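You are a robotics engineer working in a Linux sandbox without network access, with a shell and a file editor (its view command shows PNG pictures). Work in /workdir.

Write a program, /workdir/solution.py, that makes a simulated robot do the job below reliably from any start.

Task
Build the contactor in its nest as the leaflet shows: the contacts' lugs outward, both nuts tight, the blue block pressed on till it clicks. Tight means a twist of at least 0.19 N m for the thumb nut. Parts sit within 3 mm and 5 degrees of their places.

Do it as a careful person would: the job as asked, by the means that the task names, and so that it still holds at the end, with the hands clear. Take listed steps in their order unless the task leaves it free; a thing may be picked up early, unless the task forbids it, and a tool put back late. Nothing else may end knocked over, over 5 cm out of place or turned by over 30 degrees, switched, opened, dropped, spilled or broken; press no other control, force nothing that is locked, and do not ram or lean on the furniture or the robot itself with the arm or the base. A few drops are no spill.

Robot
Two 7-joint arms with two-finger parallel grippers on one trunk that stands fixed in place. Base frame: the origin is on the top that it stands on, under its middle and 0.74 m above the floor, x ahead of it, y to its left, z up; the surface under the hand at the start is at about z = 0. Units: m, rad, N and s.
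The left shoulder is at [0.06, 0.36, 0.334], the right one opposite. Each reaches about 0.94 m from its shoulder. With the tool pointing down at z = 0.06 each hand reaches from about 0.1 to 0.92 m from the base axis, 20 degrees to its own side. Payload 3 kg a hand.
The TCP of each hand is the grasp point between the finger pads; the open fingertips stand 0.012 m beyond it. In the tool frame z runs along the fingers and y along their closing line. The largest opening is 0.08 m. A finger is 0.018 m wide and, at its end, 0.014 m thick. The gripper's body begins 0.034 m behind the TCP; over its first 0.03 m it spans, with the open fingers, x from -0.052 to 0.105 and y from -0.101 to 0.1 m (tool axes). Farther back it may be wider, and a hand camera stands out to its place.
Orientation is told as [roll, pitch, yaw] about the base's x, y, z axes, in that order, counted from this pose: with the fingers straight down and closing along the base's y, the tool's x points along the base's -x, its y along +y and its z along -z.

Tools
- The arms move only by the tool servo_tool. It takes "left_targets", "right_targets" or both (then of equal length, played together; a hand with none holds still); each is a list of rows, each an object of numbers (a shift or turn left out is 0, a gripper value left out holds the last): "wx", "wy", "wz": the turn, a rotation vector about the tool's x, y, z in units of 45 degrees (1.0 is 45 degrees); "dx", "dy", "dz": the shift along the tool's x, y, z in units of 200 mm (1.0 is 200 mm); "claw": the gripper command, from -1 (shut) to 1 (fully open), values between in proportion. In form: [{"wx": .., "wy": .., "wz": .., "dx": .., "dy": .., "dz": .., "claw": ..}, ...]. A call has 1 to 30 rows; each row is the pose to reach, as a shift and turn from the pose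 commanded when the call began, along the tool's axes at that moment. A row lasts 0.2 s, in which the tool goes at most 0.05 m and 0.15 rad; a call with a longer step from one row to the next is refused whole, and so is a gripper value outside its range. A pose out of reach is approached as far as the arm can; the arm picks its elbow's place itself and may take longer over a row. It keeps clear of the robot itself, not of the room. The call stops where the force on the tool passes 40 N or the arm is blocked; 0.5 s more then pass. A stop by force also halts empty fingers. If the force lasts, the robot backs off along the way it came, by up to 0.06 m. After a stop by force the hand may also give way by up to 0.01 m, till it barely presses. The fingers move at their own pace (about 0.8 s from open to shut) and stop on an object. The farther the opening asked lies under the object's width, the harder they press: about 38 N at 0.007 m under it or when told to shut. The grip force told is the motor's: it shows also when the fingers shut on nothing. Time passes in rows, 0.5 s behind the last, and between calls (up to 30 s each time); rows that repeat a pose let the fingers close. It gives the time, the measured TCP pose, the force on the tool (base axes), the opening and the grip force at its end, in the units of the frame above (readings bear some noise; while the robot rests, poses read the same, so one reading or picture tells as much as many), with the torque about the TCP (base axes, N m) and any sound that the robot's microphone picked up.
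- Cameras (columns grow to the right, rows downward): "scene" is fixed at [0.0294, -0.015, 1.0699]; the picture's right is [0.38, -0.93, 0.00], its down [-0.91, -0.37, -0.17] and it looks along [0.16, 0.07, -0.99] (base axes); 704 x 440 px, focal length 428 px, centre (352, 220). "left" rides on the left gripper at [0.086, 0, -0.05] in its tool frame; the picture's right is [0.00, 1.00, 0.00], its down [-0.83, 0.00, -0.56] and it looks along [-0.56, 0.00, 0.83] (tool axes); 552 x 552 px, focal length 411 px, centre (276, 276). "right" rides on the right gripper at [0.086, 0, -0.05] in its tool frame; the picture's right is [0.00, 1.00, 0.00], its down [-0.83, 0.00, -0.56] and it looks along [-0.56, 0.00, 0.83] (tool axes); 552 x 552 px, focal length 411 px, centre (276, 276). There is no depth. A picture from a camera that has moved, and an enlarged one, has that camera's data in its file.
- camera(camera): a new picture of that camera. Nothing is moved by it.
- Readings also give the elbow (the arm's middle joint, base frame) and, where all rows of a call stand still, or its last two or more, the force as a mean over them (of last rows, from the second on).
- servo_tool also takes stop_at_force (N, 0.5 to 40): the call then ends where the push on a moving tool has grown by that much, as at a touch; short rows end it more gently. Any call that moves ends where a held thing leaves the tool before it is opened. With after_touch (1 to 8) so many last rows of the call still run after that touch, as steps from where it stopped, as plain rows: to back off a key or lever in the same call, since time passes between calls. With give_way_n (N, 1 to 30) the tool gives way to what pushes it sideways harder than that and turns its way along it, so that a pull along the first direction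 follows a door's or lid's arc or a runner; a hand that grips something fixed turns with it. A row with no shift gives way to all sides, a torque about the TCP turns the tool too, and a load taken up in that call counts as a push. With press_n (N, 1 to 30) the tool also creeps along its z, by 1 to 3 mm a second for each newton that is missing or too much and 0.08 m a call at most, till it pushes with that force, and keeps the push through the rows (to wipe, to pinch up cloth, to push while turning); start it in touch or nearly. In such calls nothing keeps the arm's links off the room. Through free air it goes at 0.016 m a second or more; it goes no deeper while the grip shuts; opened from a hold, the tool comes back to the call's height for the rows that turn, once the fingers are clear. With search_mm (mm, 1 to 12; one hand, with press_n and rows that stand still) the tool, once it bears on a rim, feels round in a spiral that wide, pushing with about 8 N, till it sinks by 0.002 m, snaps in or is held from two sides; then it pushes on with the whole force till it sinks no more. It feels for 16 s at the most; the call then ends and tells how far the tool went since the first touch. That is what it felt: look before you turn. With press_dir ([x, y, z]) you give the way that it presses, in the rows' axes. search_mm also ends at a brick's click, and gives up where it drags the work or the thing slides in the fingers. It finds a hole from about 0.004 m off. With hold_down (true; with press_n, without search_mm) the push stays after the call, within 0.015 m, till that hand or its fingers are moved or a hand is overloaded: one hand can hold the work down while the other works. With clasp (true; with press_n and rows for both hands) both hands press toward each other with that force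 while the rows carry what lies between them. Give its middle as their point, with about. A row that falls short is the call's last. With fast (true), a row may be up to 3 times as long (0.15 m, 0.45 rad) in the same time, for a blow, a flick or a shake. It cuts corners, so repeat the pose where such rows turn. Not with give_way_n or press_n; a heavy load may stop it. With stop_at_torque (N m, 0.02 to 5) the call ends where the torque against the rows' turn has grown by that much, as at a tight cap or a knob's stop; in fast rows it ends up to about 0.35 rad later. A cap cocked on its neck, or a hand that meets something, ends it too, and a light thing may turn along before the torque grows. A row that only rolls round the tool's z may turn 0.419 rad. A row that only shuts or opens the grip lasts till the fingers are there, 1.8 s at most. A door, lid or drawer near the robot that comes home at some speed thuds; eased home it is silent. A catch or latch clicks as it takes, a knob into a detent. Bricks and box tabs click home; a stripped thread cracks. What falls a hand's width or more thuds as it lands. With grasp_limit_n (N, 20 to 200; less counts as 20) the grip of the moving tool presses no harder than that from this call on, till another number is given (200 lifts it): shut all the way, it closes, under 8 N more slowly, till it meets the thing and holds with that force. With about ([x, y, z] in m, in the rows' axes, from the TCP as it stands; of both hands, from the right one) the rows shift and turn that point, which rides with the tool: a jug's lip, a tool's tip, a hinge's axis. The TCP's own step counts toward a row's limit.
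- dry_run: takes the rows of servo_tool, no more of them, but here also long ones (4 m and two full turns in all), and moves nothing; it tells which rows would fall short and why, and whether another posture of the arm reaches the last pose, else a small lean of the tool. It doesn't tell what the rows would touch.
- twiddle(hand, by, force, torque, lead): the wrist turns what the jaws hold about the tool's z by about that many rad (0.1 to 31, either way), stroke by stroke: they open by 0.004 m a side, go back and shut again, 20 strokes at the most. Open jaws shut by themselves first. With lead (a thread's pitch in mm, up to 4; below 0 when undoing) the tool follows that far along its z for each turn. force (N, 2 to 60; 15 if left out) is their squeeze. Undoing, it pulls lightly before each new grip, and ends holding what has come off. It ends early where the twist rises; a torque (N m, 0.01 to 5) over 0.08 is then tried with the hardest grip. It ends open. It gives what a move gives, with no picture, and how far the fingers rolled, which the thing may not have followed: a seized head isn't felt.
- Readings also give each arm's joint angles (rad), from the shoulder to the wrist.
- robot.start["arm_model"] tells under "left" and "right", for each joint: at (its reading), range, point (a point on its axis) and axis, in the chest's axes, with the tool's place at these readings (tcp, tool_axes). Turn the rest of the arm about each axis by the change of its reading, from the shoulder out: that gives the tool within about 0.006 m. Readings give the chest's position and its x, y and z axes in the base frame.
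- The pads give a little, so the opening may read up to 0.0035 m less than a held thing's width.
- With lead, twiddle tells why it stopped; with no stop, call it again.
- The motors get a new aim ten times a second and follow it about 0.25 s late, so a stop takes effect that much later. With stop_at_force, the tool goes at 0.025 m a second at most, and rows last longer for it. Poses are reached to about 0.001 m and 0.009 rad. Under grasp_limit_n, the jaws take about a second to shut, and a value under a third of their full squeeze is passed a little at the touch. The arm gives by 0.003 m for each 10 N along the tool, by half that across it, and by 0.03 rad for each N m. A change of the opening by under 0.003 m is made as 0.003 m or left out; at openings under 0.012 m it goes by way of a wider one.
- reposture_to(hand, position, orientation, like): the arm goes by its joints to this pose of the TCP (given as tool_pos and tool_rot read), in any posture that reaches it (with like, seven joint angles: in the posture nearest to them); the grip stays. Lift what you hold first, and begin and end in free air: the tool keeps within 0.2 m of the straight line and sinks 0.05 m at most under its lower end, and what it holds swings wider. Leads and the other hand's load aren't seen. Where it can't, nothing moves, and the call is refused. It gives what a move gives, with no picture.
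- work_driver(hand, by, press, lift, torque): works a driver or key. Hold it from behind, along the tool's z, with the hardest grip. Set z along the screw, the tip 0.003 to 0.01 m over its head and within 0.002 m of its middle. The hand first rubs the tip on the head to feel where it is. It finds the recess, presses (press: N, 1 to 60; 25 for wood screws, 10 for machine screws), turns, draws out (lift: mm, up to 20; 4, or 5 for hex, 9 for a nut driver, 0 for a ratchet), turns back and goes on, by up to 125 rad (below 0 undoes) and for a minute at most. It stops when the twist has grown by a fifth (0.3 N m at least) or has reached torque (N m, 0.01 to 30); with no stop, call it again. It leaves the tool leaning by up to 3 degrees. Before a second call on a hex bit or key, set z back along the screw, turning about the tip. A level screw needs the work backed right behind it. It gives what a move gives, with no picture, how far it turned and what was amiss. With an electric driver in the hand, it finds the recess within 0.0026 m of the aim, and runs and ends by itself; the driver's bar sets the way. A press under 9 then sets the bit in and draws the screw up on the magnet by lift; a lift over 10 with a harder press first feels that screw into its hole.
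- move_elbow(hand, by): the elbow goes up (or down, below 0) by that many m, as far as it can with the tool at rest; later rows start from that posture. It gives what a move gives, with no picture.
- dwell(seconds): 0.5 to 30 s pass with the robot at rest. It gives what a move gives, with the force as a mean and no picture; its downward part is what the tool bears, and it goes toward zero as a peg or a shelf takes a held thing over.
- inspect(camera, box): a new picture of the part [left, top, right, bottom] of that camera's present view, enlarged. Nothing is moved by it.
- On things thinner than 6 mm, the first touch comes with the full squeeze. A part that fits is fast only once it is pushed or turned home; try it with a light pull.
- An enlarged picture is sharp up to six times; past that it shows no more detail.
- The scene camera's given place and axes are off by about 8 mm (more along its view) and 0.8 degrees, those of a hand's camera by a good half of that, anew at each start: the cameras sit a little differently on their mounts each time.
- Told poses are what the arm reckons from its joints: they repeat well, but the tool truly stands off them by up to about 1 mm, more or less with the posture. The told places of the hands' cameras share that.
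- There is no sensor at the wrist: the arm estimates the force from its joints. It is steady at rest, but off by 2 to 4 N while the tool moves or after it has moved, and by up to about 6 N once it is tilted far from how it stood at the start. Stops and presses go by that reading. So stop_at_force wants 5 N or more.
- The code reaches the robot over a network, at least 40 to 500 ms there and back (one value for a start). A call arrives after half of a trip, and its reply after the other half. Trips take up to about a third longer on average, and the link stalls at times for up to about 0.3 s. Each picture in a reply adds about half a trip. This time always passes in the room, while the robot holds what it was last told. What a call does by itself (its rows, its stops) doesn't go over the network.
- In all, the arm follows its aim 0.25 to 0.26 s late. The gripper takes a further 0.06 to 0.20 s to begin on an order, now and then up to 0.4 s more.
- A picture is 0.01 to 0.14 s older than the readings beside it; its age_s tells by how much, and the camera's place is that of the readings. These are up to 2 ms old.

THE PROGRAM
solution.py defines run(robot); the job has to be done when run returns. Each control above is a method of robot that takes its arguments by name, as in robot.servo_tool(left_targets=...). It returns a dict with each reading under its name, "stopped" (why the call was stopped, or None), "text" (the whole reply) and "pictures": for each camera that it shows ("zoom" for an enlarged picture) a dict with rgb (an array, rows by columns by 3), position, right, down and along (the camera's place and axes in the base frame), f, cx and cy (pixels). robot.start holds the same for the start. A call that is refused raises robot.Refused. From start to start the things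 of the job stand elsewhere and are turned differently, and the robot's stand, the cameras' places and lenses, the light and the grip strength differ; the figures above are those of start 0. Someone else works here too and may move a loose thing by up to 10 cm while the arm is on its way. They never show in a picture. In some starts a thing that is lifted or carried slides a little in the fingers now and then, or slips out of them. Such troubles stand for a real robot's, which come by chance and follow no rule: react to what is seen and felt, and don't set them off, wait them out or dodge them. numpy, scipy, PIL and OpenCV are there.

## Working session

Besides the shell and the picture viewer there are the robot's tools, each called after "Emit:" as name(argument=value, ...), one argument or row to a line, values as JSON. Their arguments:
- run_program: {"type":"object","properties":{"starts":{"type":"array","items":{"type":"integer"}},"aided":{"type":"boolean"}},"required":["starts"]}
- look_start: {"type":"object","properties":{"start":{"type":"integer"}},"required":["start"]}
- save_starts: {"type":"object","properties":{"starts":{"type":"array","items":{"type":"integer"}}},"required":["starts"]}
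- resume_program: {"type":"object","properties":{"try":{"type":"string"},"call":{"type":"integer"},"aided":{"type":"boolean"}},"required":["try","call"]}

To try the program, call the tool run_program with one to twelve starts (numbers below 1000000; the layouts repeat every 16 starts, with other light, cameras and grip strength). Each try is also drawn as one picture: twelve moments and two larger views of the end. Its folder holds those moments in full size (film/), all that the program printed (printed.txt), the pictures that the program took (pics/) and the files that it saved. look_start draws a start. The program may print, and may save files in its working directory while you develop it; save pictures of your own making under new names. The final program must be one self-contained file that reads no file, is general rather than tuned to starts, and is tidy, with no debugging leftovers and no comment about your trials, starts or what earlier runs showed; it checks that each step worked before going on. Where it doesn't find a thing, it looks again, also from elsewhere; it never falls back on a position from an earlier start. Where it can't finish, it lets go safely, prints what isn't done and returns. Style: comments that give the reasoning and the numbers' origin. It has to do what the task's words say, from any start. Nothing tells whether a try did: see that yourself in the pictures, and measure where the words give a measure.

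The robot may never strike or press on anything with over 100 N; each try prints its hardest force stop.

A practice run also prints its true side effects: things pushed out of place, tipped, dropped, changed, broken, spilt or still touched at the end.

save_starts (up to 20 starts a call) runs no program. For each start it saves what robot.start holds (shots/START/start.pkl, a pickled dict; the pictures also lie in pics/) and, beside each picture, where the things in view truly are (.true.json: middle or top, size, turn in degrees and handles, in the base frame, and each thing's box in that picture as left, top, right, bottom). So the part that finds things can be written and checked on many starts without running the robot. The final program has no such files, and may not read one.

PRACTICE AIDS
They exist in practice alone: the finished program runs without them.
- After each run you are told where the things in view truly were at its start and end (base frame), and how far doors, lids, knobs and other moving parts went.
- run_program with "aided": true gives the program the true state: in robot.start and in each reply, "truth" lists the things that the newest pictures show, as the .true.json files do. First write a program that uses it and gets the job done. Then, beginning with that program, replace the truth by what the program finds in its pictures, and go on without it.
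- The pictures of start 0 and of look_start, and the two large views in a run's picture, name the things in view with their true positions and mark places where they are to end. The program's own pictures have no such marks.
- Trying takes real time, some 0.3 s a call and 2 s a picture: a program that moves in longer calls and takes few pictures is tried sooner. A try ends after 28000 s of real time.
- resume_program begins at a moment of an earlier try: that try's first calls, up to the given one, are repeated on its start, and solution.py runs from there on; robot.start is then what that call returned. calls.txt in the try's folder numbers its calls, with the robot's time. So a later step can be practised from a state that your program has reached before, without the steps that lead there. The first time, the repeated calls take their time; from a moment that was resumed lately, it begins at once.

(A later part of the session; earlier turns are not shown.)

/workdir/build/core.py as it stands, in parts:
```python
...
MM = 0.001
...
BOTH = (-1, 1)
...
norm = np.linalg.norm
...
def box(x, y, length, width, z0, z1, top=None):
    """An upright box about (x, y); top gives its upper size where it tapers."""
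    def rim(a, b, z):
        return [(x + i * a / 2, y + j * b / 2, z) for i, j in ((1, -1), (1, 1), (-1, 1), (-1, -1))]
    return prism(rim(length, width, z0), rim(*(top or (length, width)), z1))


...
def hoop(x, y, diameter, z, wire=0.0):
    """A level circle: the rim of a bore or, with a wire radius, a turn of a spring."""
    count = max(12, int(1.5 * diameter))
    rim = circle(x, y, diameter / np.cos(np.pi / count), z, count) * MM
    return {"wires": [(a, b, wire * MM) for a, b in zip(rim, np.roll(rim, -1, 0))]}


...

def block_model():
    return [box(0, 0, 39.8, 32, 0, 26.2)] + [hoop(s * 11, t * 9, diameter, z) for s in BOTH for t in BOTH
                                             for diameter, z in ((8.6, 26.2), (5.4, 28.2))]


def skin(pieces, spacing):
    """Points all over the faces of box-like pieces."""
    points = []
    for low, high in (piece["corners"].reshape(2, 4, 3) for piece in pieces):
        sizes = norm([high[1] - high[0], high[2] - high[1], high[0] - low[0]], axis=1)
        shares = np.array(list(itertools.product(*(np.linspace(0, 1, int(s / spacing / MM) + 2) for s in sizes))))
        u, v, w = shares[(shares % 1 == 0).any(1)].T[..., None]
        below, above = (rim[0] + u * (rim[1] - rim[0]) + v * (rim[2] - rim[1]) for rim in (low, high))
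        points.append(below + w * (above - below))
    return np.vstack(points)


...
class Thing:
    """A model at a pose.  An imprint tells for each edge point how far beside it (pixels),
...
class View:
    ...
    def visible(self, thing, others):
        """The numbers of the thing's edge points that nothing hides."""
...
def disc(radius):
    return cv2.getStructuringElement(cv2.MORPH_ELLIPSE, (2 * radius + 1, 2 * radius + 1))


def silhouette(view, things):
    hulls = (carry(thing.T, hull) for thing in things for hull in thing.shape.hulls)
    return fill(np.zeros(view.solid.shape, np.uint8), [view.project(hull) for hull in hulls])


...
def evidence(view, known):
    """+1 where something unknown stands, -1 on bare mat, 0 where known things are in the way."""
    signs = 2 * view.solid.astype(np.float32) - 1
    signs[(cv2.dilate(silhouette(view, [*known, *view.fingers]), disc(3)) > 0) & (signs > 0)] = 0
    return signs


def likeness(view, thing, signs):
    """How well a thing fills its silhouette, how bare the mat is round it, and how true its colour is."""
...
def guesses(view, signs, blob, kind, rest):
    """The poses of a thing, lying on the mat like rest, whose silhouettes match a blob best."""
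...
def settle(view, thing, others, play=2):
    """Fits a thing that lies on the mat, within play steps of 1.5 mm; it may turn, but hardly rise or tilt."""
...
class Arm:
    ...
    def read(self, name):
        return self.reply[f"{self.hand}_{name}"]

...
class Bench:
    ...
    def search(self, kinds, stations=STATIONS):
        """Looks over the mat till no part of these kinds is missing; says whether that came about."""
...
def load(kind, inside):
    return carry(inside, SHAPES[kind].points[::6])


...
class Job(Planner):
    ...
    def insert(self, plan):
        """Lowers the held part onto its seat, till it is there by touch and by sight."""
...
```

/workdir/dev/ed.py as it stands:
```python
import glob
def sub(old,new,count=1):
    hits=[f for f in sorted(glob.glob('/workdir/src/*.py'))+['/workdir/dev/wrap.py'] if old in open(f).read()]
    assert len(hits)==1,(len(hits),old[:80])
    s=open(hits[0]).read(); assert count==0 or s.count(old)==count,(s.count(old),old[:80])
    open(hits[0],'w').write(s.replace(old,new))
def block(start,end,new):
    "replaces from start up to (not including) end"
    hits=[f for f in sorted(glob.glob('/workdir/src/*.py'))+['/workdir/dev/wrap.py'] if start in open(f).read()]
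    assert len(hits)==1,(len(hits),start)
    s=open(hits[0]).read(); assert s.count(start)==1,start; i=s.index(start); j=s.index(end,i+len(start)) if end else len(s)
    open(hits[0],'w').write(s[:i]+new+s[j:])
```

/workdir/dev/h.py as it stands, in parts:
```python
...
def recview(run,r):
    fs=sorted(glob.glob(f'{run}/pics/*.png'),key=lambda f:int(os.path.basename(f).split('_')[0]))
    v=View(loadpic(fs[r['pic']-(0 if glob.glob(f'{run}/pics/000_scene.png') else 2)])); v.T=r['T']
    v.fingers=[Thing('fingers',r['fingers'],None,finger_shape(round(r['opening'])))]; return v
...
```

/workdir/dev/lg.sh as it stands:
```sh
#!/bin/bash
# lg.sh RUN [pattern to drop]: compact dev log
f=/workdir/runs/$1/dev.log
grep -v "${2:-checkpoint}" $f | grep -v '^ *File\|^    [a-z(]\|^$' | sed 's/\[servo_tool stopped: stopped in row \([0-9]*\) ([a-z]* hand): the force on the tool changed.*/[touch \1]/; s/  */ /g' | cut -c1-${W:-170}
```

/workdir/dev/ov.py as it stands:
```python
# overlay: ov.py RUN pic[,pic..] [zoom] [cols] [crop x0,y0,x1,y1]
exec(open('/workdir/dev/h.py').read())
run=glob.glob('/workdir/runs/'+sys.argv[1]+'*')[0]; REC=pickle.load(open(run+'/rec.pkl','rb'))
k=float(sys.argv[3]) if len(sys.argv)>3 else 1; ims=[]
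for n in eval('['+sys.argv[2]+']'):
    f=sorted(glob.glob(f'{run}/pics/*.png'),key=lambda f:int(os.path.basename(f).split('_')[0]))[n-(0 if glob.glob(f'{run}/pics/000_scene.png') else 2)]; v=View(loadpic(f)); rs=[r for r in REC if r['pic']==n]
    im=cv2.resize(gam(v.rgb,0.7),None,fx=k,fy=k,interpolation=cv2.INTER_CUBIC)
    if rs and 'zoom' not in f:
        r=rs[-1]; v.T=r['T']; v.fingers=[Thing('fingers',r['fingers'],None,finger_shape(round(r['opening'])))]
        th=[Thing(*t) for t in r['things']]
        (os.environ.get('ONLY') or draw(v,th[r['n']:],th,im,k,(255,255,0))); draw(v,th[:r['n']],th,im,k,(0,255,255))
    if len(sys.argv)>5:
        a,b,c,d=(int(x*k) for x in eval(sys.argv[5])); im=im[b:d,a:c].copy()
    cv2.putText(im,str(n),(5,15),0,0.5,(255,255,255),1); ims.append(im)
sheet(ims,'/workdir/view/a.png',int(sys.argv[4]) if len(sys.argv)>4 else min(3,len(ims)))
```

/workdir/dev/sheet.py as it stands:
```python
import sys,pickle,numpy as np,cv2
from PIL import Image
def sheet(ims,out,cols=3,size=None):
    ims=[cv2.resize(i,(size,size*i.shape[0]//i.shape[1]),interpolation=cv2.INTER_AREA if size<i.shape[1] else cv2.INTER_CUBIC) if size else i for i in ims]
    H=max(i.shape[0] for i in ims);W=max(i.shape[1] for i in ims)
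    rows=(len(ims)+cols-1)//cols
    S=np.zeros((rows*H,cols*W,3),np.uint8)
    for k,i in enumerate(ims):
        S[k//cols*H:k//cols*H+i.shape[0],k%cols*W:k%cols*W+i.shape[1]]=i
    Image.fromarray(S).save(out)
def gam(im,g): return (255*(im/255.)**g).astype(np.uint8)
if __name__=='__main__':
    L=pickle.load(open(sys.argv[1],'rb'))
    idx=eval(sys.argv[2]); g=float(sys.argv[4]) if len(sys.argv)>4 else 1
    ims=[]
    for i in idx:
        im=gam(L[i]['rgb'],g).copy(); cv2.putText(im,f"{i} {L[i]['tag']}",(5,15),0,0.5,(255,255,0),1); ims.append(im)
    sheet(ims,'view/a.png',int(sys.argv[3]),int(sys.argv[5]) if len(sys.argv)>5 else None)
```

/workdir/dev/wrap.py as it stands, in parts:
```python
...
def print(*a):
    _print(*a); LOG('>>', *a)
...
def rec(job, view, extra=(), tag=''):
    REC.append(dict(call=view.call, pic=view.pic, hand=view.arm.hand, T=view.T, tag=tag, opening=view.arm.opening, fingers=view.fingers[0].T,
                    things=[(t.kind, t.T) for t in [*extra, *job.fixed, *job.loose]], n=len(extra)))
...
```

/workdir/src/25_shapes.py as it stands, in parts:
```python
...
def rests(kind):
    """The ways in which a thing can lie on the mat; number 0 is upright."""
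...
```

Emit:
run_program(
  starts=[1,3,4],
  aided=true,
)

```text
start 1: the program ran to its end; ended at 436 s after 223 calls; force stops 0; side effects: none; picture: runs/023_start1/film.png
truly, at the start (base frame, m): magnet coil middle [0.228, 0.242, 0.014], turned 78.0 degrees; return spring middle [0.124, -0.029, 0.007], turned 38.0 degrees; contact carrier middle [0.309, 0.139, 0.02], turned -171.0 degrees; contact bridge middle [0.14, 0.133, 0.006], turned 23.0 degrees; contact bridge middle [0.398, -0.153, 0.006], turned 138.0 degrees; contact bridge middle [0.195, -0.06, 0.006], turned 13.0 degrees; terminal rail middle [0.271, 0.403, 0.011], turned 5.0 degrees; fixed contact middle [0.464, -0.279, 0.01], turned -138.0 degrees; fixed contact middle [0.288, -0.133, 0.01], turned 110.0 degrees; fixed contact middle [0.084, -0.107, 0.01], turned -88.0 degrees; terminal rail middle [0.529, 0.276, 0.011], turned 15.0 degrees; fixed contact middle [0.327, -0.224, 0.01], turned -117.0 degrees; fixed contact middle [0.424, -0.094, 0.01], turned -18.0 degrees; fixed contact middle [0.208, -0.404, 0.01], turned -109.0 degrees; arc chute middle [0.417, 0.14, 0.02], turned 75.0 degrees; thumb nut middle [0.253, -0.196, 0.007], turned -112.0 degrees
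truly, at the end (base frame, m): magnet coil middle [0.228, 0.242, 0.014], turned 78.0 degrees; return spring middle [0.124, -0.029, 0.007], turned 38.0 degrees; contact carrier middle [0.353, 0.26, 0.02], turned -90.0 degrees; contact bridge middle [0.14, 0.133, 0.006], turned 23.0 degrees; contact bridge middle [0.398, -0.153, 0.006], turned 138.0 degrees; contact bridge middle [0.195, -0.06, 0.006], turned 13.0 degrees; terminal rail middle [0.271, 0.403, 0.011], turned 5.0 degrees; fixed contact middle [0.464, -0.279, 0.01], turned -138.0 degrees; fixed contact middle [0.288, -0.133, 0.01], turned 110.0 degrees; fixed contact middle [0.084, -0.107, 0.01], turned -88.0 degrees; terminal rail middle [0.529, 0.276, 0.011], turned 15.0 degrees; fixed contact middle [0.327, -0.224, 0.01], turned -117.0 degrees; fixed contact middle [0.424, -0.094, 0.01], turned -18.0 degrees; fixed contact middle [0.299, -0.302, 0.01], turned 89.0 degrees; arc chute middle [0.417, 0.14, 0.02], turned 75.0 degrees; thumb nut middle [0.253, -0.196, 0.007], turned -112.0 degrees
BUILT

start 3: the program ran to its end; ended at 442 s after 280 calls; force stops 0; side effects: none; picture: runs/023_start3/film.png
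truly, at the start (base frame, m): magnet coil middle [0.516, 0.261, 0.014], turned 5.0 degrees; return spring middle [0.322, 0.117, 0.007], turned -125.0 degrees; contact carrier middle [0.121, -0.027, 0.02], turned 84.0 degrees; contact bridge middle [0.217, -0.407, 0.006], turned -79.0 degrees; contact bridge middle [0.273, -0.227, 0.006], turned 174.0 degrees; contact bridge middle [0.209, -0.256, 0.006], turned -62.0 degrees; terminal rail middle [0.288, 0.267, 0.011], turned -107.0 degrees; fixed contact middle [0.406, -0.108, 0.01], turned -145.0 degrees; fixed contact middle [0.319, -0.189, 0.01], turned 154.0 degrees; fixed contact middle [0.269, -0.351, 0.01], turned 67.0 degrees; terminal rail middle [0.418, 0.19, 0.011], turned -72.0 degrees; fixed contact middle [0.369, -0.369, 0.01], turned 33.0 degrees; fixed contact middle [0.399, -0.26, 0.01], turned -88.0 degrees; fixed contact middle [0.372, -0.196, 0.01], turned 178.0 degrees; arc chute middle [0.119, 0.132, 0.02], turned -180.0 degrees; thumb nut middle [0.426, -0.448, 0.007], turned 121.0 degrees
truly, at the end (base frame, m): magnet coil middle [0.516, 0.261, 0.014], turned 5.0 degrees; return spring middle [0.322, 0.117, 0.007], turned -125.0 degrees; contact carrier middle [0.121, -0.027, 0.02], turned 84.0 degrees; contact bridge middle [0.218, 0.121, 0.006], turned -89.0 degrees; contact bridge middle [0.273, -0.227, 0.006], turned 174.0 degrees; contact bridge middle [0.209, -0.256, 0.006], turned -62.0 degrees; terminal rail middle [0.261, 0.26, 0.011], turned 90.0 degrees; fixed contact middle [0.406, -0.108, 0.01], turned -145.0 degrees; fixed contact middle [0.319, -0.189, 0.01], turned 154.0 degrees; fixed contact middle [0.462, -0.323, 0.01], turned -61.0 degrees; terminal rail middle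 [0.418, 0.19, 0.011], turned -72.0 degrees; fixed contact middle [0.159, -0.157, 0.01], turned 60.0 degrees; fixed contact middle [0.399, -0.26, 0.01], turned -88.0 degrees; fixed contact middle [0.372, -0.196, 0.01], turned 178.0 degrees; arc chute middle [0.119, 0.131, 0.02], turned 179.0 degrees; thumb nut middle [0.399, 0.082, 0.007], turned 138.0 degrees
BUILT

start 4: the program ran to its end; ended at 461 s after 290 calls; force stops 0; side effects: none; picture: runs/023_start4/film.png
truly, at the start (base frame, m): magnet coil middle [0.458, 0.103, 0.014], turned -66.0 degrees; return spring middle [0.426, 0.015, 0.007], turned -73.0 degrees; contact carrier middle [0.26, 0.304, 0.02], turned -75.0 degrees; contact bridge middle [0.224, -0.189, 0.006], turned 115.0 degrees; contact bridge middle [0.246, -0.261, 0.006], turned 107.0 degrees; contact bridge middle [0.404, -0.061, 0.006], turned -109.0 degrees; terminal rail middle [0.055, 0.173, 0.011], turned -83.0 degrees; fixed contact middle [0.191, -0.314, 0.01], turned -128.0 degrees; fixed contact middle [0.474, -0.121, 0.01], turned -88.0 degrees; fixed contact middle [0.31, -0.106, 0.01], turned 130.0 degrees; terminal rail middle [0.216, 0.421, 0.011], turned -31.0 degrees; fixed contact middle [0.145, -0.084, 0.01], turned -143.0 degrees; fixed contact middle [0.132, 0.039, 0.01], turned 147.0 degrees; fixed contact middle [0.472, -0.057, 0.01], turned 45.0 degrees; arc chute middle [0.391, 0.371, 0.02], turned -156.0 degrees; thumb nut middle [0.086, -0.197, 0.007], turned -88.0 degrees
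truly, at the end (base frame, m): magnet coil middle [0.458, 0.103, 0.014], turned -66.0 degrees; return spring middle [0.426, 0.015, 0.007], turned -73.0 degrees; contact carrier middle [0.26, 0.304, 0.02], turned -75.0 degrees; contact bridge middle [0.224, -0.189, 0.006], turned 115.0 degrees; contact bridge middle [0.378, -0.142, 0.006], turned -119.0 degrees; contact bridge middle [0.404, -0.061, 0.006], turned -109.0 degrees; terminal rail middle [0.055, 0.173, 0.011], turned -83.0 degrees; fixed contact middle [0.191, -0.314, 0.01], turned -128.0 degrees; fixed contact middle [0.479, -0.16, 0.01], turned -93.0 degrees; fixed contact middle [0.31, -0.106, 0.01], turned 130.0 degrees; terminal rail middle [0.216, 0.421, 0.011], turned -31.0 degrees; fixed contact middle [0.157, -0.115, 0.01], turned 30.0 degrees; fixed contact middle [0.132, 0.039, 0.01], turned 147.0 degrees; fixed contact middle [0.472, -0.057, 0.01], turned 45.0 degrees; arc chute middle [0.391, 0.371, 0.02], turned -156.0 degrees; thumb nut middle [0.086, -0.197, 0.007], turned -88.0 degrees
BUILT
```

```bash
cd /workdir; for s in 1 3 4; do echo "######## $s"; W=135 dev/lg.sh 023_start$s "checkpoint\|dry\|touch\|gauge\|stock\| held " ; done
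```

```text
######## 1
 59 ===== bridge (1, 2)
 66 no plan
 66 no plan
 66 --- righting [(0, '(399,-152,0) 138d'), (0, '(140,134,-0) 23d'), (0, '(195,-60,-0) 14d')]
 66 --- after [(0, '(399,-152,0) 138d'), (0, '(140,134,-0) 23d'), (0, '(195,-60,-0) 14d')]
 66 ===== contact (1, 2)
 68 PICK contact right (210,-405,0) -110d w 20.8 hand (204,-403,17) 160d tilt 50 -> MAT (395,-292,20) 30d tilt 80 drop None rest 0 1
 71 reconsider contact rest 0 pic 27
 75 took 0.2 -0.1 -0.0 -0.2 -0.2 -0.4 z 0.3 sup 0.75 open 20.3 pic 28
 80 gone contact (85,-107,-0) -89d pic 29
 80 gone contact (426,-94,0) -18d pic 29
 80 gone bridge (195,-60,-0) 14d pic 29
 85 gone coil (228,243,-0) 78d pic 30
 85 gone bridge (399,-152,0) 138d pic 30
 85 gone spring (124,-29,-0) -0d pic 30
 90 PICK contact left (398,-296,18) 32d tilt 90 w 20.8 hand (398,-296,18) 122d tilt 30 -> MAT (381,-300,22) -120d tilt 170 drop None re
 94 reconsider contact rest 1 pic 31
 96 reconsider contact rest 1 pic 32
 100 took -0.2 0.3 -0.1 -0.7 -0.2 1.0 z 18.9 sup 0.97 open 20.6 pic 33
 109 --- righting [(0, '(465,-278,0) -139d'), (0, '(288,-132,-0) 110d'), (0, '(328,-222,-0) -115d'), (2, '(376,-299,10) -122d tilt 153'
 116 new coil (228,243,-0) 78d rest 0 pic 39
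 122 new bridge (399,-152,-0) 138d rest 0 pic 43
 122 new spring (124,-29,-0) 0d rest 0 pic 43
 122 new bridge (196,-59,-0) 13d rest 0 pic 43
 122 new contact (86,-107,-0) -88d rest 0 pic 43
 131 new contact (426,-94,0) -18d rest 0 pic 47
 136 PICK contact left (377,-301,11) -122d tilt 153 w 20.8 hand (383,-305,18) -32d tilt 50 -> MAT (333,-300,26) 90d tilt 127 drop None 
 140 reconsider contact rest 2 pic 48
 142 reconsider contact rest 2 pic 49
 146 took -0.0 0.4 0.1 0.2 0.1 0.4 z 10.8 sup 0.93 open 20.3 pic 50
 157 gone contact (465,-278,0) -139d pic 52
 157 gone contact (331,-300,18) 90d tilt 90 pic 52
 157 new contact (299,-301,0) 90d rest 0 pic 52
 157 new contact (468,-278,-0) -139d rest 0 pic 52
 157 --- after [(0, '(287,-133,0) 110d'), (0, '(328,-224,-0) -118d'), (0, '(85,-107,-0) -89d'), (0, '(426,-94,0) -18d'), (0, '(299,-301
 157 ===== nut (1,)
 159 PICK nut left (278,-260,-0) 0d w 24.4 hand (278,-256,17) 90d tilt 30 -> MAT (213,-260,11) 90d tilt 80 drop None rest 0 1
 162 reconsider nut rest 0 pic 53
 163 [servo_tool stopped: stopped in row 2 (left hand): the arm was blocked (forearm on something outside); the comm]
 163 TROUBLE the left arm stopped on its way: stopped in row 2 (left hand): the arm was blocked (forearm on something outside); the com
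 163 RECOVER at (278,-256,35) 90d tilt 30 gripping False
 169 PICK nut left (278,-259,0) -0d w 24.4 hand (278,-255,18) 90d tilt 30 -> MAT (213,-260,11) 90d tilt 80 drop None rest 0 1
 172 reconsider nut rest 0 pic 55
 173 [servo_tool stopped: stopped in row 2 (left hand): the arm was blocked (forearm on something outside); the comm]
 173 TROUBLE the left arm stopped on its way: stopped in row 2 (left hand): the arm was blocked (forearm on something outside); the com
 173 RECOVER at (277,-257,34) 90d tilt 30 gripping False
 177 --- righting [(0, '(254,-196,0) -0d'), (0, '(278,-258,0) -0d')]
 177 --- after [(0, '(254,-196,0) -0d'), (0, '(278,-258,0) -0d')]
 177 ===== carrier (1,)
 183 PICK carrier right (311,139,0) 9d w 73.8 hand (310,145,32) -81d tilt 50 -> MAT (360,320,10) 0d tilt 80 drop None rest 0 1
 187 reconsider carrier rest 0 pic 57
 191 took 0.5 -0.3 0.4 -0.2 0.1 -0.0 z 1.0 sup 0.79 open 73.7 pic 58
 197 [touch 5]
 200 --- righting [(1, '(361,317,10) -0d tilt 90')]
 202 PICK carrier right (361,317,10) -0d tilt 90 w 73.8 hand (361,288,18) -90d tilt 30 -> MAT (357,260,2) 90d tilt 10 drop None rest 1 
 205 reconsider carrier rest 1 pic 61
 209 took -0.0 -0.4 -0.1 0.2 0.2 -0.1 z 10.7 sup 0.67 open 73.7 pic 62
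 215 [touch 5]
 219 --- after [(0, '(355,260,0) 90d')]
 219 >> BUILT
 223 END real 247 cpu 46
######## 3
 60 ===== contact (4,)
 62 PICK contact left (266,-350,0) 68d w 2.9 hand (283,-353,21) 68d tilt 30 -> MAT (409,-324,10) -30d tilt 80 drop None rest 0 4
 65 reconsider contact rest 0 pic 27
 67 reconsider contact rest 0 pic 28
 71 took -0.4 -0.3 0.1 1.2 -0.1 -1.8 z -0.0 sup 0.92 open 2.4 pic 29
 77 [servo_tool stopped: stopped in row 5 (left hand): the arm was blocked; the commanded pose is now the measured ]
 80 gone contact (409,-324,10) -32d tilt 90 pic 31
 80 new contact (408,-335,10) 164d tilt 90 rest 4 pic 31
 80 --- righting [(0, '(366,-370,-0) 33d'), (0, '(405,-109,0) -145d'), (0, '(371,-197,0) 178d'), (0, '(317,-190,0) 155d'), (0, '(399,-2
 86 PICK contact right (408,-335,10) 164d tilt 90 w 2.9 hand (382,-332,17) -45d tilt 50 -> MAT (462,-321,2) -60d tilt 10 drop None rest
 89 reconsider contact rest 4 pic 32
 91 reconsider contact rest 4 pic 33
 95 took -0.2 0.2 -0.3 -0.4 -0.3 0.1 z 10.4 sup 0.96 open 2.4 pic 34
 99 gone bridge (271,-226,0) 174d pic 35
 99 gone contact (399,-260,-0) -88d pic 35
 99 gone rail (417,186,0) 108d pic 35
 99 new bridge (273,-226,-0) -6d rest 0 pic 35
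 99 new contact (399,-258,0) -86d rest 0 pic 35
 101 [touch 5]
 104 gone bridge (273,-226,-0) -6d pic 36
 104 new bridge (272,-226,-0) -6d rest 0 pic 36
 104 --- after [(0, '(366,-370,-0) 33d'), (0, '(405,-109,0) -145d'), (0, '(371,-197,0) 178d'), (0, '(317,-190,0) 155d'), (0, '(399,-259
 104 ===== nut (1, 2)
 106 PICK nut right (426,-448,-0) 0d w 24.4 hand (426,-442,17) -90d tilt 50 -> MAT (480,-253,11) 0d tilt 80 drop None rest 0 1
 109 reconsider nut rest 0 pic 37
 113 took 0.9 -0.3 0.5 0.2 0.2 0.0 z 0.2 sup 0.91 open 23.2 pic 38
 120 [touch 5]
 123 no plan
 123 --- righting [(0, '(178,-56,-0) 0d'), (1, '(483,-257,12) -0d tilt 90')]
 125 PICK nut right (483,-257,12) -0d tilt 90 w 24.4 hand (483,-270,19) -90d tilt 30 -> MAT (399,81,3) 30d tilt 10 drop None rest 1 0
 128 gone contact (405,-109,0) -145d pic 41
 128 new contact (405,-108,-0) -145d rest 0 pic 41
 128 reconsider nut rest 1 pic 41
 132 took -0.3 -0.2 0.1 -0.1 0.1 0.8 z 12.4 sup 0.97 open 24.0 pic 42
 139 [touch 5]
 142 --- after [(0, '(178,-56,-0) 0d'), (0, '(399,82,0) 30d')]
 142 ===== rail (1,)
 145 PICK rail right (287,264,-0) 73d w 65 hand (283,265,33) 163d tilt 30 -> MAT (271,245,13) 60d tilt 80 drop None rest 0 1
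 148 gone coil (515,257,-0) 5d pic 45
 148 new rail (418,190,0) 108d rest 0 pic 45
 148 reconsider rail rest 0 pic 45
 150 reconsider rail rest 0 pic 46
 154 took 0.3 -0.0 0.4 0.1 -0.1 0.5 z 0.5 sup 0.73 open 63.2 pic 47
 164 --- righting [(0, '(418,190,0) 108d'), (1, '(273,245,13) 60d tilt 90')]
 166 PICK rail right (273,245,13) 60d tilt 90 w 65 hand (301,228,20) 150d tilt 50 -> MAT (262,260,2) -90d tilt 10 drop None rest 1 0
 169 reconsider rail rest 1 pic 50
 173 took -0.2 -0.3 0.2 0.0 0.2 0.1 z 13.1 sup 0.78 open 63.2 pic 51
 183 --- after [(0, '(418,190,0) 108d'), (0, '(260,260,0) -90d')]
 183 ===== block (3,)
 183 no plan
 183 --- righting [(0, '(442,-50,0) 107d')]
 183 --- after [(0, '(442,-50,0) 107d')]
 183 ===== contact (1,)
 190 PICK contact left (366,-370,-0) 33d w 20.8 hand (370,-377,17) 123d tilt 30 -> MAT (232,-325,22) 120d tilt 80 drop None rest 0 1
 194 reconsider contact rest 0 pic 54
 196 reconsider contact rest 0 pic 55
 200 took -0.0 -0.5 0.3 -0.1 0.2 0.1 z 0.3 sup 0.86 open 20.0 pic 56
 210 --- righting [(0, '(371,-197,0) 178d'), (0, '(317,-190,0) 155d'), (0, '(399,-259,0) -86d'), (0, '(462,-322,-0) -61d'), (0, '(406,-
 214 PICK contact left (233,-322,18) 118d tilt 90 w 20.8 hand (241,-318,17) 28d tilt 30 -> MAT (158,-159,8) 60d tilt 10 drop None rest 
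 218 reconsider contact rest 1 pic 59
 222 took 0.4 -0.6 0.5 0.1 -0.1 -0.3 z 18.4 sup 0.84 open 20.4 pic 60
 234 --- after [(0, '(371,-197,0) 178d'), (0, '(317,-192,-0) 154d'), (0, '(399,-259,0) -86d'), (0, '(462,-322,-0) -61d'), (0, '(406,-11
 234 ===== bridge (1,)
 240 PICK bridge right (216,-408,-0) 101d w 45.8 hand (217,-414,17) 101d tilt 50 -> MAT (235,117,8) 30d tilt 80 drop None rest 0 1
 243 reconsider bridge rest 0 pic 63
 245 reconsider bridge rest 0 pic 64
 249 took 1.0 -0.1 -0.2 -0.2 0.3 -0.0 z 0.2 sup 0.91 open 45.2 pic 65
 257 [touch 5]
 260 gone chute (117,132,0) 0d pic 67
 260 --- righting [(0, '(208,-255,-0) 118d'), (0, '(272,-225,-0) -6d'), (1, '(237,118,8) 47d tilt 90')]
 262 PICK bridge right (237,118,8) 47d tilt 90 w 45.8 hand (247,124,17) -150d tilt 50 -> MAT (220,139,5) 90d tilt 10 drop None rest 1 0
 266 new chute (118,132,0) 0d rest 0 pic 68
 266 reconsider bridge rest 1 pic 68
 270 took 0.7 -0.1 0.0 -0.2 -0.0 -0.2 z 8.0 sup 0.82 open 45.6 pic 69
 275 [touch 2]
 278 gone bridge (220,140,0) 90d pic 71
 278 new bridge (218,122,0) 91d rest 0 pic 71
 278 --- after [(0, '(208,-255,-0) 118d'), (0, '(272,-225,-0) -6d'), (0, '(218,122,0) 91d')]
 278 >> BUILT
 280 short 4.3 -4.0 4.9 0.3 0.8 0.2 at (396,-376,685) -180d [-1.775, 0.768, 2.531, 1.548, -0.527, 2.187, 0.571]
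 280 END real 297 cpu 61
######## 4
 59 ===== contact (4,)
 65 PICK contact right (474,-122,0) -88d w 2.9 hand (458,-127,21) -88d tilt 30 -> MAT (466,-208,10) -60d tilt 80 drop None rest 0 4
 68 reconsider contact rest 0 pic 27
 72 took -1.1 -0.1 0.2 1.1 0.0 -1.8 z 0.7 sup 0.87 open 2.4 pic 28
 82 gone contact (466,-208,10) -59d tilt 90 pic 30
 82 new contact (469,-214,10) 55d tilt 90 rest 4 pic 30
 82 --- righting [(0, '(473,-56,-0) 45d'), (0, '(191,-316,0) -128d'), (0, '(309,-108,0) 130d'), (0, '(144,-86,-0) -143d'), (0, '(130,38
 84 PICK contact right (469,-214,10) 55d tilt 90 w 2.9 hand (445,-205,17) -60d tilt 50 -> MAT (481,-162,2) -90d tilt 10 drop None rest 
 87 reconsider contact rest 4 pic 31
 91 took 0.1 -0.0 0.8 -0.2 -0.1 -0.1 z 10.4 sup 0.98 open 2.4 pic 32
 101 --- after [(0, '(472,-56,-0) 46d'), (0, '(191,-316,0) -128d'), (0, '(309,-108,0) 130d'), (0, '(144,-86,-0) -143d'), (0, '(130,38,0
 101 ===== nut (1, 2)
 103 PICK nut right (384,-229,0) -0d w 24.4 hand (384,-223,17) -90d tilt 50 -> MAT (417,-254,11) 30d tilt 80 drop None rest 0 1
 106 reconsider nut rest 0 pic 35
 110 took 0.3 -0.1 1.2 0.0 0.0 0.0 z 0.4 sup 0.91 open 23.2 pic 36
 114 gone coil (459,104,0) 25d pic 37
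 114 gone spring (426,19,0) 0d pic 37
 116 [touch 5]
 119 gone contact (309,-108,0) 130d pic 38
 119 gone carrier (262,305,-0) 106d pic 38
 119 new contact (309,-105,-0) 129d rest 0 pic 38
 119 new spring (426,20,-0) -0d rest 0 pic 38
 121 PICK nut right (414,-258,12) 30d tilt 90 w 24.4 hand (416,-261,19) -60d tilt 50 -> MAT (419,-259,19) 30d tilt 170 drop None rest 1
 124 reconsider nut rest 1 pic 39
 128 took 0.7 -0.1 0.5 0.4 0.1 0.3 z 12.4 sup 0.85 open 24.0 pic 40
 129 RECOVER at (414,-262,56) -59d tilt 50 gripping False
 132 new nut (414,-331,0) 0d rest 0 pic 41
 132 no plan
 132 --- righting [(0, '(85,-198,-0) -0d'), (0, '(414,-331,0) 0d')]
 132 --- after [(0, '(85,-198,-0) -0d'), (0, '(414,-331,0) 0d')]
 132 ===== rail (1,)
 137 no plan
 137 --- righting [(0, '(56,173,0) 98d'), (0, '(217,422,0) 149d')]
 137 --- after [(0, '(56,173,0) 98d'), (0, '(217,422,0) 149d')]
 137 ===== block (3,)
 139 PICK block left (146,-166,-0) 149d w 32 hand (150,-168,20) -31d tilt 30 -> MAT (391,-186,20) 150d tilt 80 drop None rest 0 3
 143 reconsider block rest 2 pic 42
 143 no plan
 143 --- righting [(2, '(148,-163,26) 150d tilt 180')]
 145 PICK block left (148,-163,26) 150d tilt 180 w 39.8 hand (150,-160,20) 60d tilt 30 -> MAT (347,-200,20) 90d tilt 100 drop None rest
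 148 reconsider block rest 2 pic 43
 152 took 0.1 0.2 -0.2 0.1 -0.1 0.5 z 26.4 sup 0.84 open 39.6 pic 44
 163 PICK block left (345,-201,16) 90d tilt 90 w 39.8 hand (362,-201,23) -0d tilt 30 -> MAT (378,-240,3) 90d tilt 10 drop None rest 1 0
 166 gone contact (194,-315,-0) -127d pic 47
 166 reconsider block rest 1 pic 47
 170 took 0.7 0.3 0.6 0.2 -0.4 -0.3 z 16.4 sup 0.48 open 39.6 pic 48
 179 --- after [(0, '(382,-240,0) 90d')]
 179 ===== contact (1,)
 181 PICK contact left (147,-83,0) -143d w 20.8 hand (143,-78,17) 127d tilt 50 -> MAT (172,-85,20) 120d tilt 80 drop None rest 0 1
 184 reconsider contact rest 0 pic 51
 188 took 0.0 0.3 0.8 1.0 -0.3 0.8 z 0.1 sup 0.69 open 20.0 pic 52
 198 --- righting [(0, '(473,-55,-0) 45d'), (0, '(133,39,-0) 147d'), (0, '(481,-159,0) -93d'), (0, '(309,-105,-0) 129d'), (1, '(172,-85
 204 new carrier (262,305,-0) 106d rest 0 pic 58
 210 new coil (460,104,0) 25d rest 0 pic 62
 219 new contact (191,-317,-0) -128d rest 0 pic 66
 222 PICK contact right (174,-83,18) 120d tilt 90 w 20.8 hand (182,-79,17) 30d tilt 30 -> MAT (159,-118,8) 30d tilt 10 drop None rest 1
 226 reconsider contact rest 1 pic 67
 230 took -0.3 -0.1 1.0 -0.5 0.5 0.1 z 18.5 sup 0.83 open 20.4 pic 68
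 237 [touch 5]
 241 --- after [(0, '(472,-57,-0) 44d'), (0, '(130,38,-0) 147d'), (0, '(480,-161,0) -93d'), (0, '(309,-108,-0) 130d'), (0, '(191,-317,-
 241 ===== bridge (1,)
 246 PICK bridge left (248,-263,0) 108d w 45.8 hand (249,-267,17) -72d tilt 30 -> MAT (305,-183,10) 150d tilt 80 drop None rest 0 1
 250 gone rail (56,173,0) 98d pic 71
 250 gone contact (130,38,-0) 147d pic 71
 250 gone contact (309,-108,-0) 130d pic 71
 250 new contact (133,38,-0) 146d rest 0 pic 71
 250 new contact (311,-106,-0) 127d rest 0 pic 71
 250 reconsider bridge rest 0 pic 71
 252 gone contact (133,38,-0) 146d pic 72
 252 reconsider bridge rest 0 pic 72
 256 took 0.9 0.5 1.5 0.3 -0.0 -0.4 z 0.6 sup 0.92 open 45.2 pic 73
 267 --- righting [(0, '(225,-187,0) 115d'), (0, '(404,-62,-0) 71d'), (1, '(302,-183,8) -20d tilt 90')]
 269 PICK bridge left (302,-183,8) -20d tilt 90 w 45.8 hand (293,-177,17) -31d tilt 50 -> MAT (380,-139,5) -120d tilt 10 drop None rest
 272 reconsider bridge rest 1 pic 76
 276 took 0.3 -0.1 -0.1 0.1 0.1 -0.1 z 7.8 sup 0.84 open 45.2 pic 77
 286 --- after [(0, '(225,-187,0) 115d'), (0, '(404,-62,-0) 71d'), (0, '(380,-140,0) -120d')]
 286 >> BUILT
 290 END real 316 cpu 60
```

```bash
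cd /workdir && cat > dev/t_rests.py <<'E'
exec(open('/workdir/dev/h.py').read())
import re
fix={('023_start4',42):0,('023_start4',43):0}
for run in sorted(sum((glob.glob('/workdir/runs/'+a+'*') for a in sys.argv[1:]),[])):
    REC=pickle.load(open(run+'/rec.pkl','rb')); name=os.path.basename(run); last=None
    for line in open(run+'/dev.log'):
        m=re.search(r'PICK (\w+) \w+ \((-?\d+),(-?\d+)',line)
        if m: place=np.array([float(m[2]),float(m[3])])*MM; new=True
        m=re.search(r'reconsider (\w+) rest (\d) pic (\d+)',line)
        if not m or not new: continue
        new=False; kind,truth,pic=m[1],int(m[2]),int(m[3]); truth=fix.get((name,pic),truth)
        r=[r for r in REC if r['pic']==pic][-1]; v=recview(run,r); th=[Thing(*t) for t in r['things']]
        me=min((t for t in th if t.kind==kind),key=lambda t:norm(t.T[:2,3]-place)); others=[t for t in th if t is not me]
        signs=evidence(v,others); count,labels=cv2.connectedComponents(cv2.morphologyEx(np.uint8(signs>0),cv2.MORPH_OPEN,disc(2)))
        lab=np.bincount(labels[(silhouette(v,[me])>0)&(labels>0)]).argmax(); blob=np.argwhere((labels==lab)&(signs>0))[:,::-1]
        out=[]
        for n,rest in enumerate(rests(kind)):
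            c=[]
            for T in guesses(v,signs,blob,kind,rest.T):
                t=Thing(kind,T); s=settle(v,t,others); f,b,col=likeness(v,t,signs); N=len(v.visible(t,others)); c.append((N*(s-0.35)*((f+b)/2)**2,(f+b)/2,s,N))
            if c: out.append((n,*max(c)))
        best=max(out,key=lambda o:o[1])[0]; old=max(out,key=lambda o:o[2]*o[3]**.5)[0]
        print(name[4:],pic,kind,'truth',truth,'OK ' if best==truth else 'BAD','OK ' if old==truth else 'BAD',' | '.join('%d: %.0f %.2f %.2f %d'%o for o in out))
E
python3 dev/t_rests.py 023
```

```text
start1 27 contact truth 0 OK  OK  0: 90 0.95 0.74 255 | 1: 28 0.72 0.60 218 | 2: 45 0.86 0.64 213
start1 31 contact truth 1 OK  OK  0: 14 0.73 0.59 105 | 1: 84 0.96 0.81 197 | 3: 10 0.57 0.47 250 | 4: 5 0.52 0.42 252
start1 48 contact truth 2 OK  OK  0: 10 0.76 0.42 273 | 1: 15 0.68 0.47 269 | 2: 103 0.93 0.94 199
start1 53 nut truth 0 OK  OK  0: 59 0.83 0.95 142 | 1: 2 0.70 0.39 122 | 2: -1 0.80 0.34 128
start1 55 nut truth 0 OK  OK  0: 57 0.82 0.94 142 | 1: 4 0.70 0.42 122 | 2: -1 0.79 0.34 128
start1 57 carrier truth 0 OK  OK  0: 167 0.95 0.65 632
start1 61 carrier truth 1 OK  OK  1: 132 0.87 0.63 614
start3 27 contact truth 0 OK  OK  0: 136 0.94 0.90 279 | 3: 2 0.40 0.40 260 | 4: -10 0.51 0.20 269
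start3 32 contact truth 4 OK  OK  3: 29 0.61 0.68 243 | 4: 123 0.92 0.90 264
start3 37 nut truth 0 OK  OK  0: 53 0.95 0.88 112 | 1: -3 0.64 0.30 139 | 2: 14 0.89 0.51 108
start3 41 nut truth 1 OK  OK  1: 76 0.97 0.94 138
start3 45 rail truth 0 OK  OK  0: 192 0.94 0.69 636 | 1: -60 0.68 0.15 647
start3 50 rail truth 1 OK  OK  1: 202 0.93 0.70 655
start3 54 contact truth 0 OK  OK  0: 146 0.97 0.99 241 | 1: -1 0.76 0.34 196 | 2: 16 0.76 0.56 135 | 3: 1 0.46 0.37 251 | 4: 0 0.28 0.36 269Traceback (most recent call last):
  File "/workdir/dev/t_rests.py", line 15, in <module>
    lab=np.bincount(labels[(silhouette(v,[me])>0)&(labels>0)]).argmax(); blob=np.argwhere((labels==lab)&(signs>0))[:,::-1]
ValueError: attempt to get argmax of an empty sequence
```

```bash
cd /workdir && ONLY=1 python3 dev/ov.py 023_start4 42,47,76,39 1.5 4 150,130,400,380
```

```text
(no output)
```

View /workdir/view/a.png

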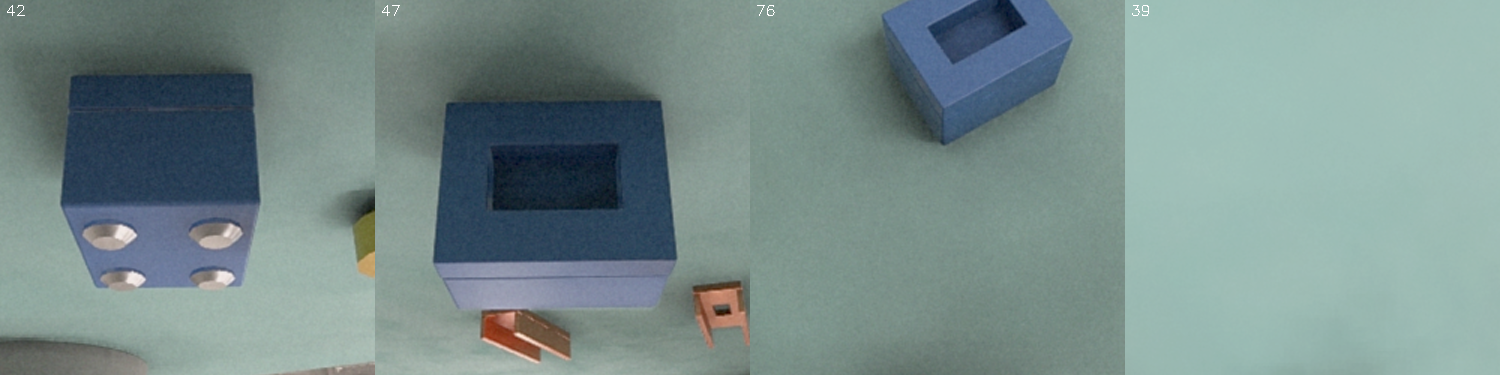

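```bash
cd /workdir && python3 - <<'E'
import sys; sys.path.insert(0,'/workdir/dev')
from ed import *
block('def block_model','def skin','''def block_model():
    """Four screws on top, and underneath the pocket that takes the chute's head."""
    pieces = [box(0, 0, 39.8, 32, 0, 26.2), {"wires": [(a, b, 0) for a, b in box(0, 0, 22.8, 12.8, 0, 7)["edges"][:4]]}]
    return pieces + [hoop(s * 11, t * 9, diameter, z) for s in BOTH for t in BOTH
                     for diameter, z in ((8.6, 26.2), (5.4, 28.2))]


''')
s=open('/workdir/dev/t_rests.py').read()
s=s.replace("        lab=np.bincount","        if not ((silhouette(v,[me])>0)&(labels>0)).any(): print(name,pic,'NO BLOB'); continue\n        lab=np.bincount")
open('/workdir/dev/t_rests.py','w').write(s)
E
python3 dev/t_rests.py 023 | tail -n +15; python3 dev/ov.py 023_start3 59,68 1 2
```

```text
023_start3 59 NO BLOB
start3 63 bridge truth 0 OK  OK  0: 197 0.90 0.90 444 | 2: 85 0.89 0.74 277
start3 68 bridge truth 1 OK  OK  0: -4 0.62 0.32 417 | 1: 105 0.95 0.77 274 | 2: 3 0.65 0.38 260
start4 27 contact truth 0 OK  OK  0: 116 0.96 0.82 269 | 3: 1 0.53 0.36 275 | 4: -11 0.51 0.19 268
start4 31 contact truth 4 OK  OK  3: 20 0.57 0.59 258 | 4: 125 0.90 0.96 257
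start4 35 nut truth 0 OK  OK  0: 55 0.95 0.88 116 | 1: -5 0.63 0.25 134 | 2: 10 0.86 0.46 112
start4 39 nut truth 1 OK  OK  0: -3 0.62 0.29 114 | 1: 35 0.91 0.63 149 | 2: -3 0.63 0.28 109
start4 42 block truth 0 BAD BAD 0: 68 0.97 0.65 247 | 1: 4 0.55 0.41 242 | 2: 69 0.97 0.72 197 | 3: -2 0.52 0.30 167
start4 43 block truth 0 OK  BAD 0: 81 0.91 0.73 252 | 1: 1 0.83 0.36 202 | 2: 70 0.91 0.76 202 | 3: -3 0.51 0.30 238
start4 47 block truth 1 OK  OK  0: 4 0.65 0.38 288 | 1: 107 0.94 0.94 202 | 2: 6 0.66 0.41 238 | 3: 2 0.73 0.36 238
start4 51 contact truth 0 OK  OK  0: 94 0.95 0.76 255 | 1: 20 0.72 0.54 206 | 2: 40 0.86 0.63 197 | 3: -0 0.09 0.26 271
023_start4 67 NO BLOB
start4 71 bridge truth 0 OK  OK  0: 154 0.98 0.95 269 | 1: 17 0.67 0.49 273 | 2: 77 0.96 0.69 246
start4 76 bridge truth 1 OK  OK  0: 8 0.63 0.39 436 | 1: 136 0.98 0.87 276 | 2: 8 0.65 0.43 262
```

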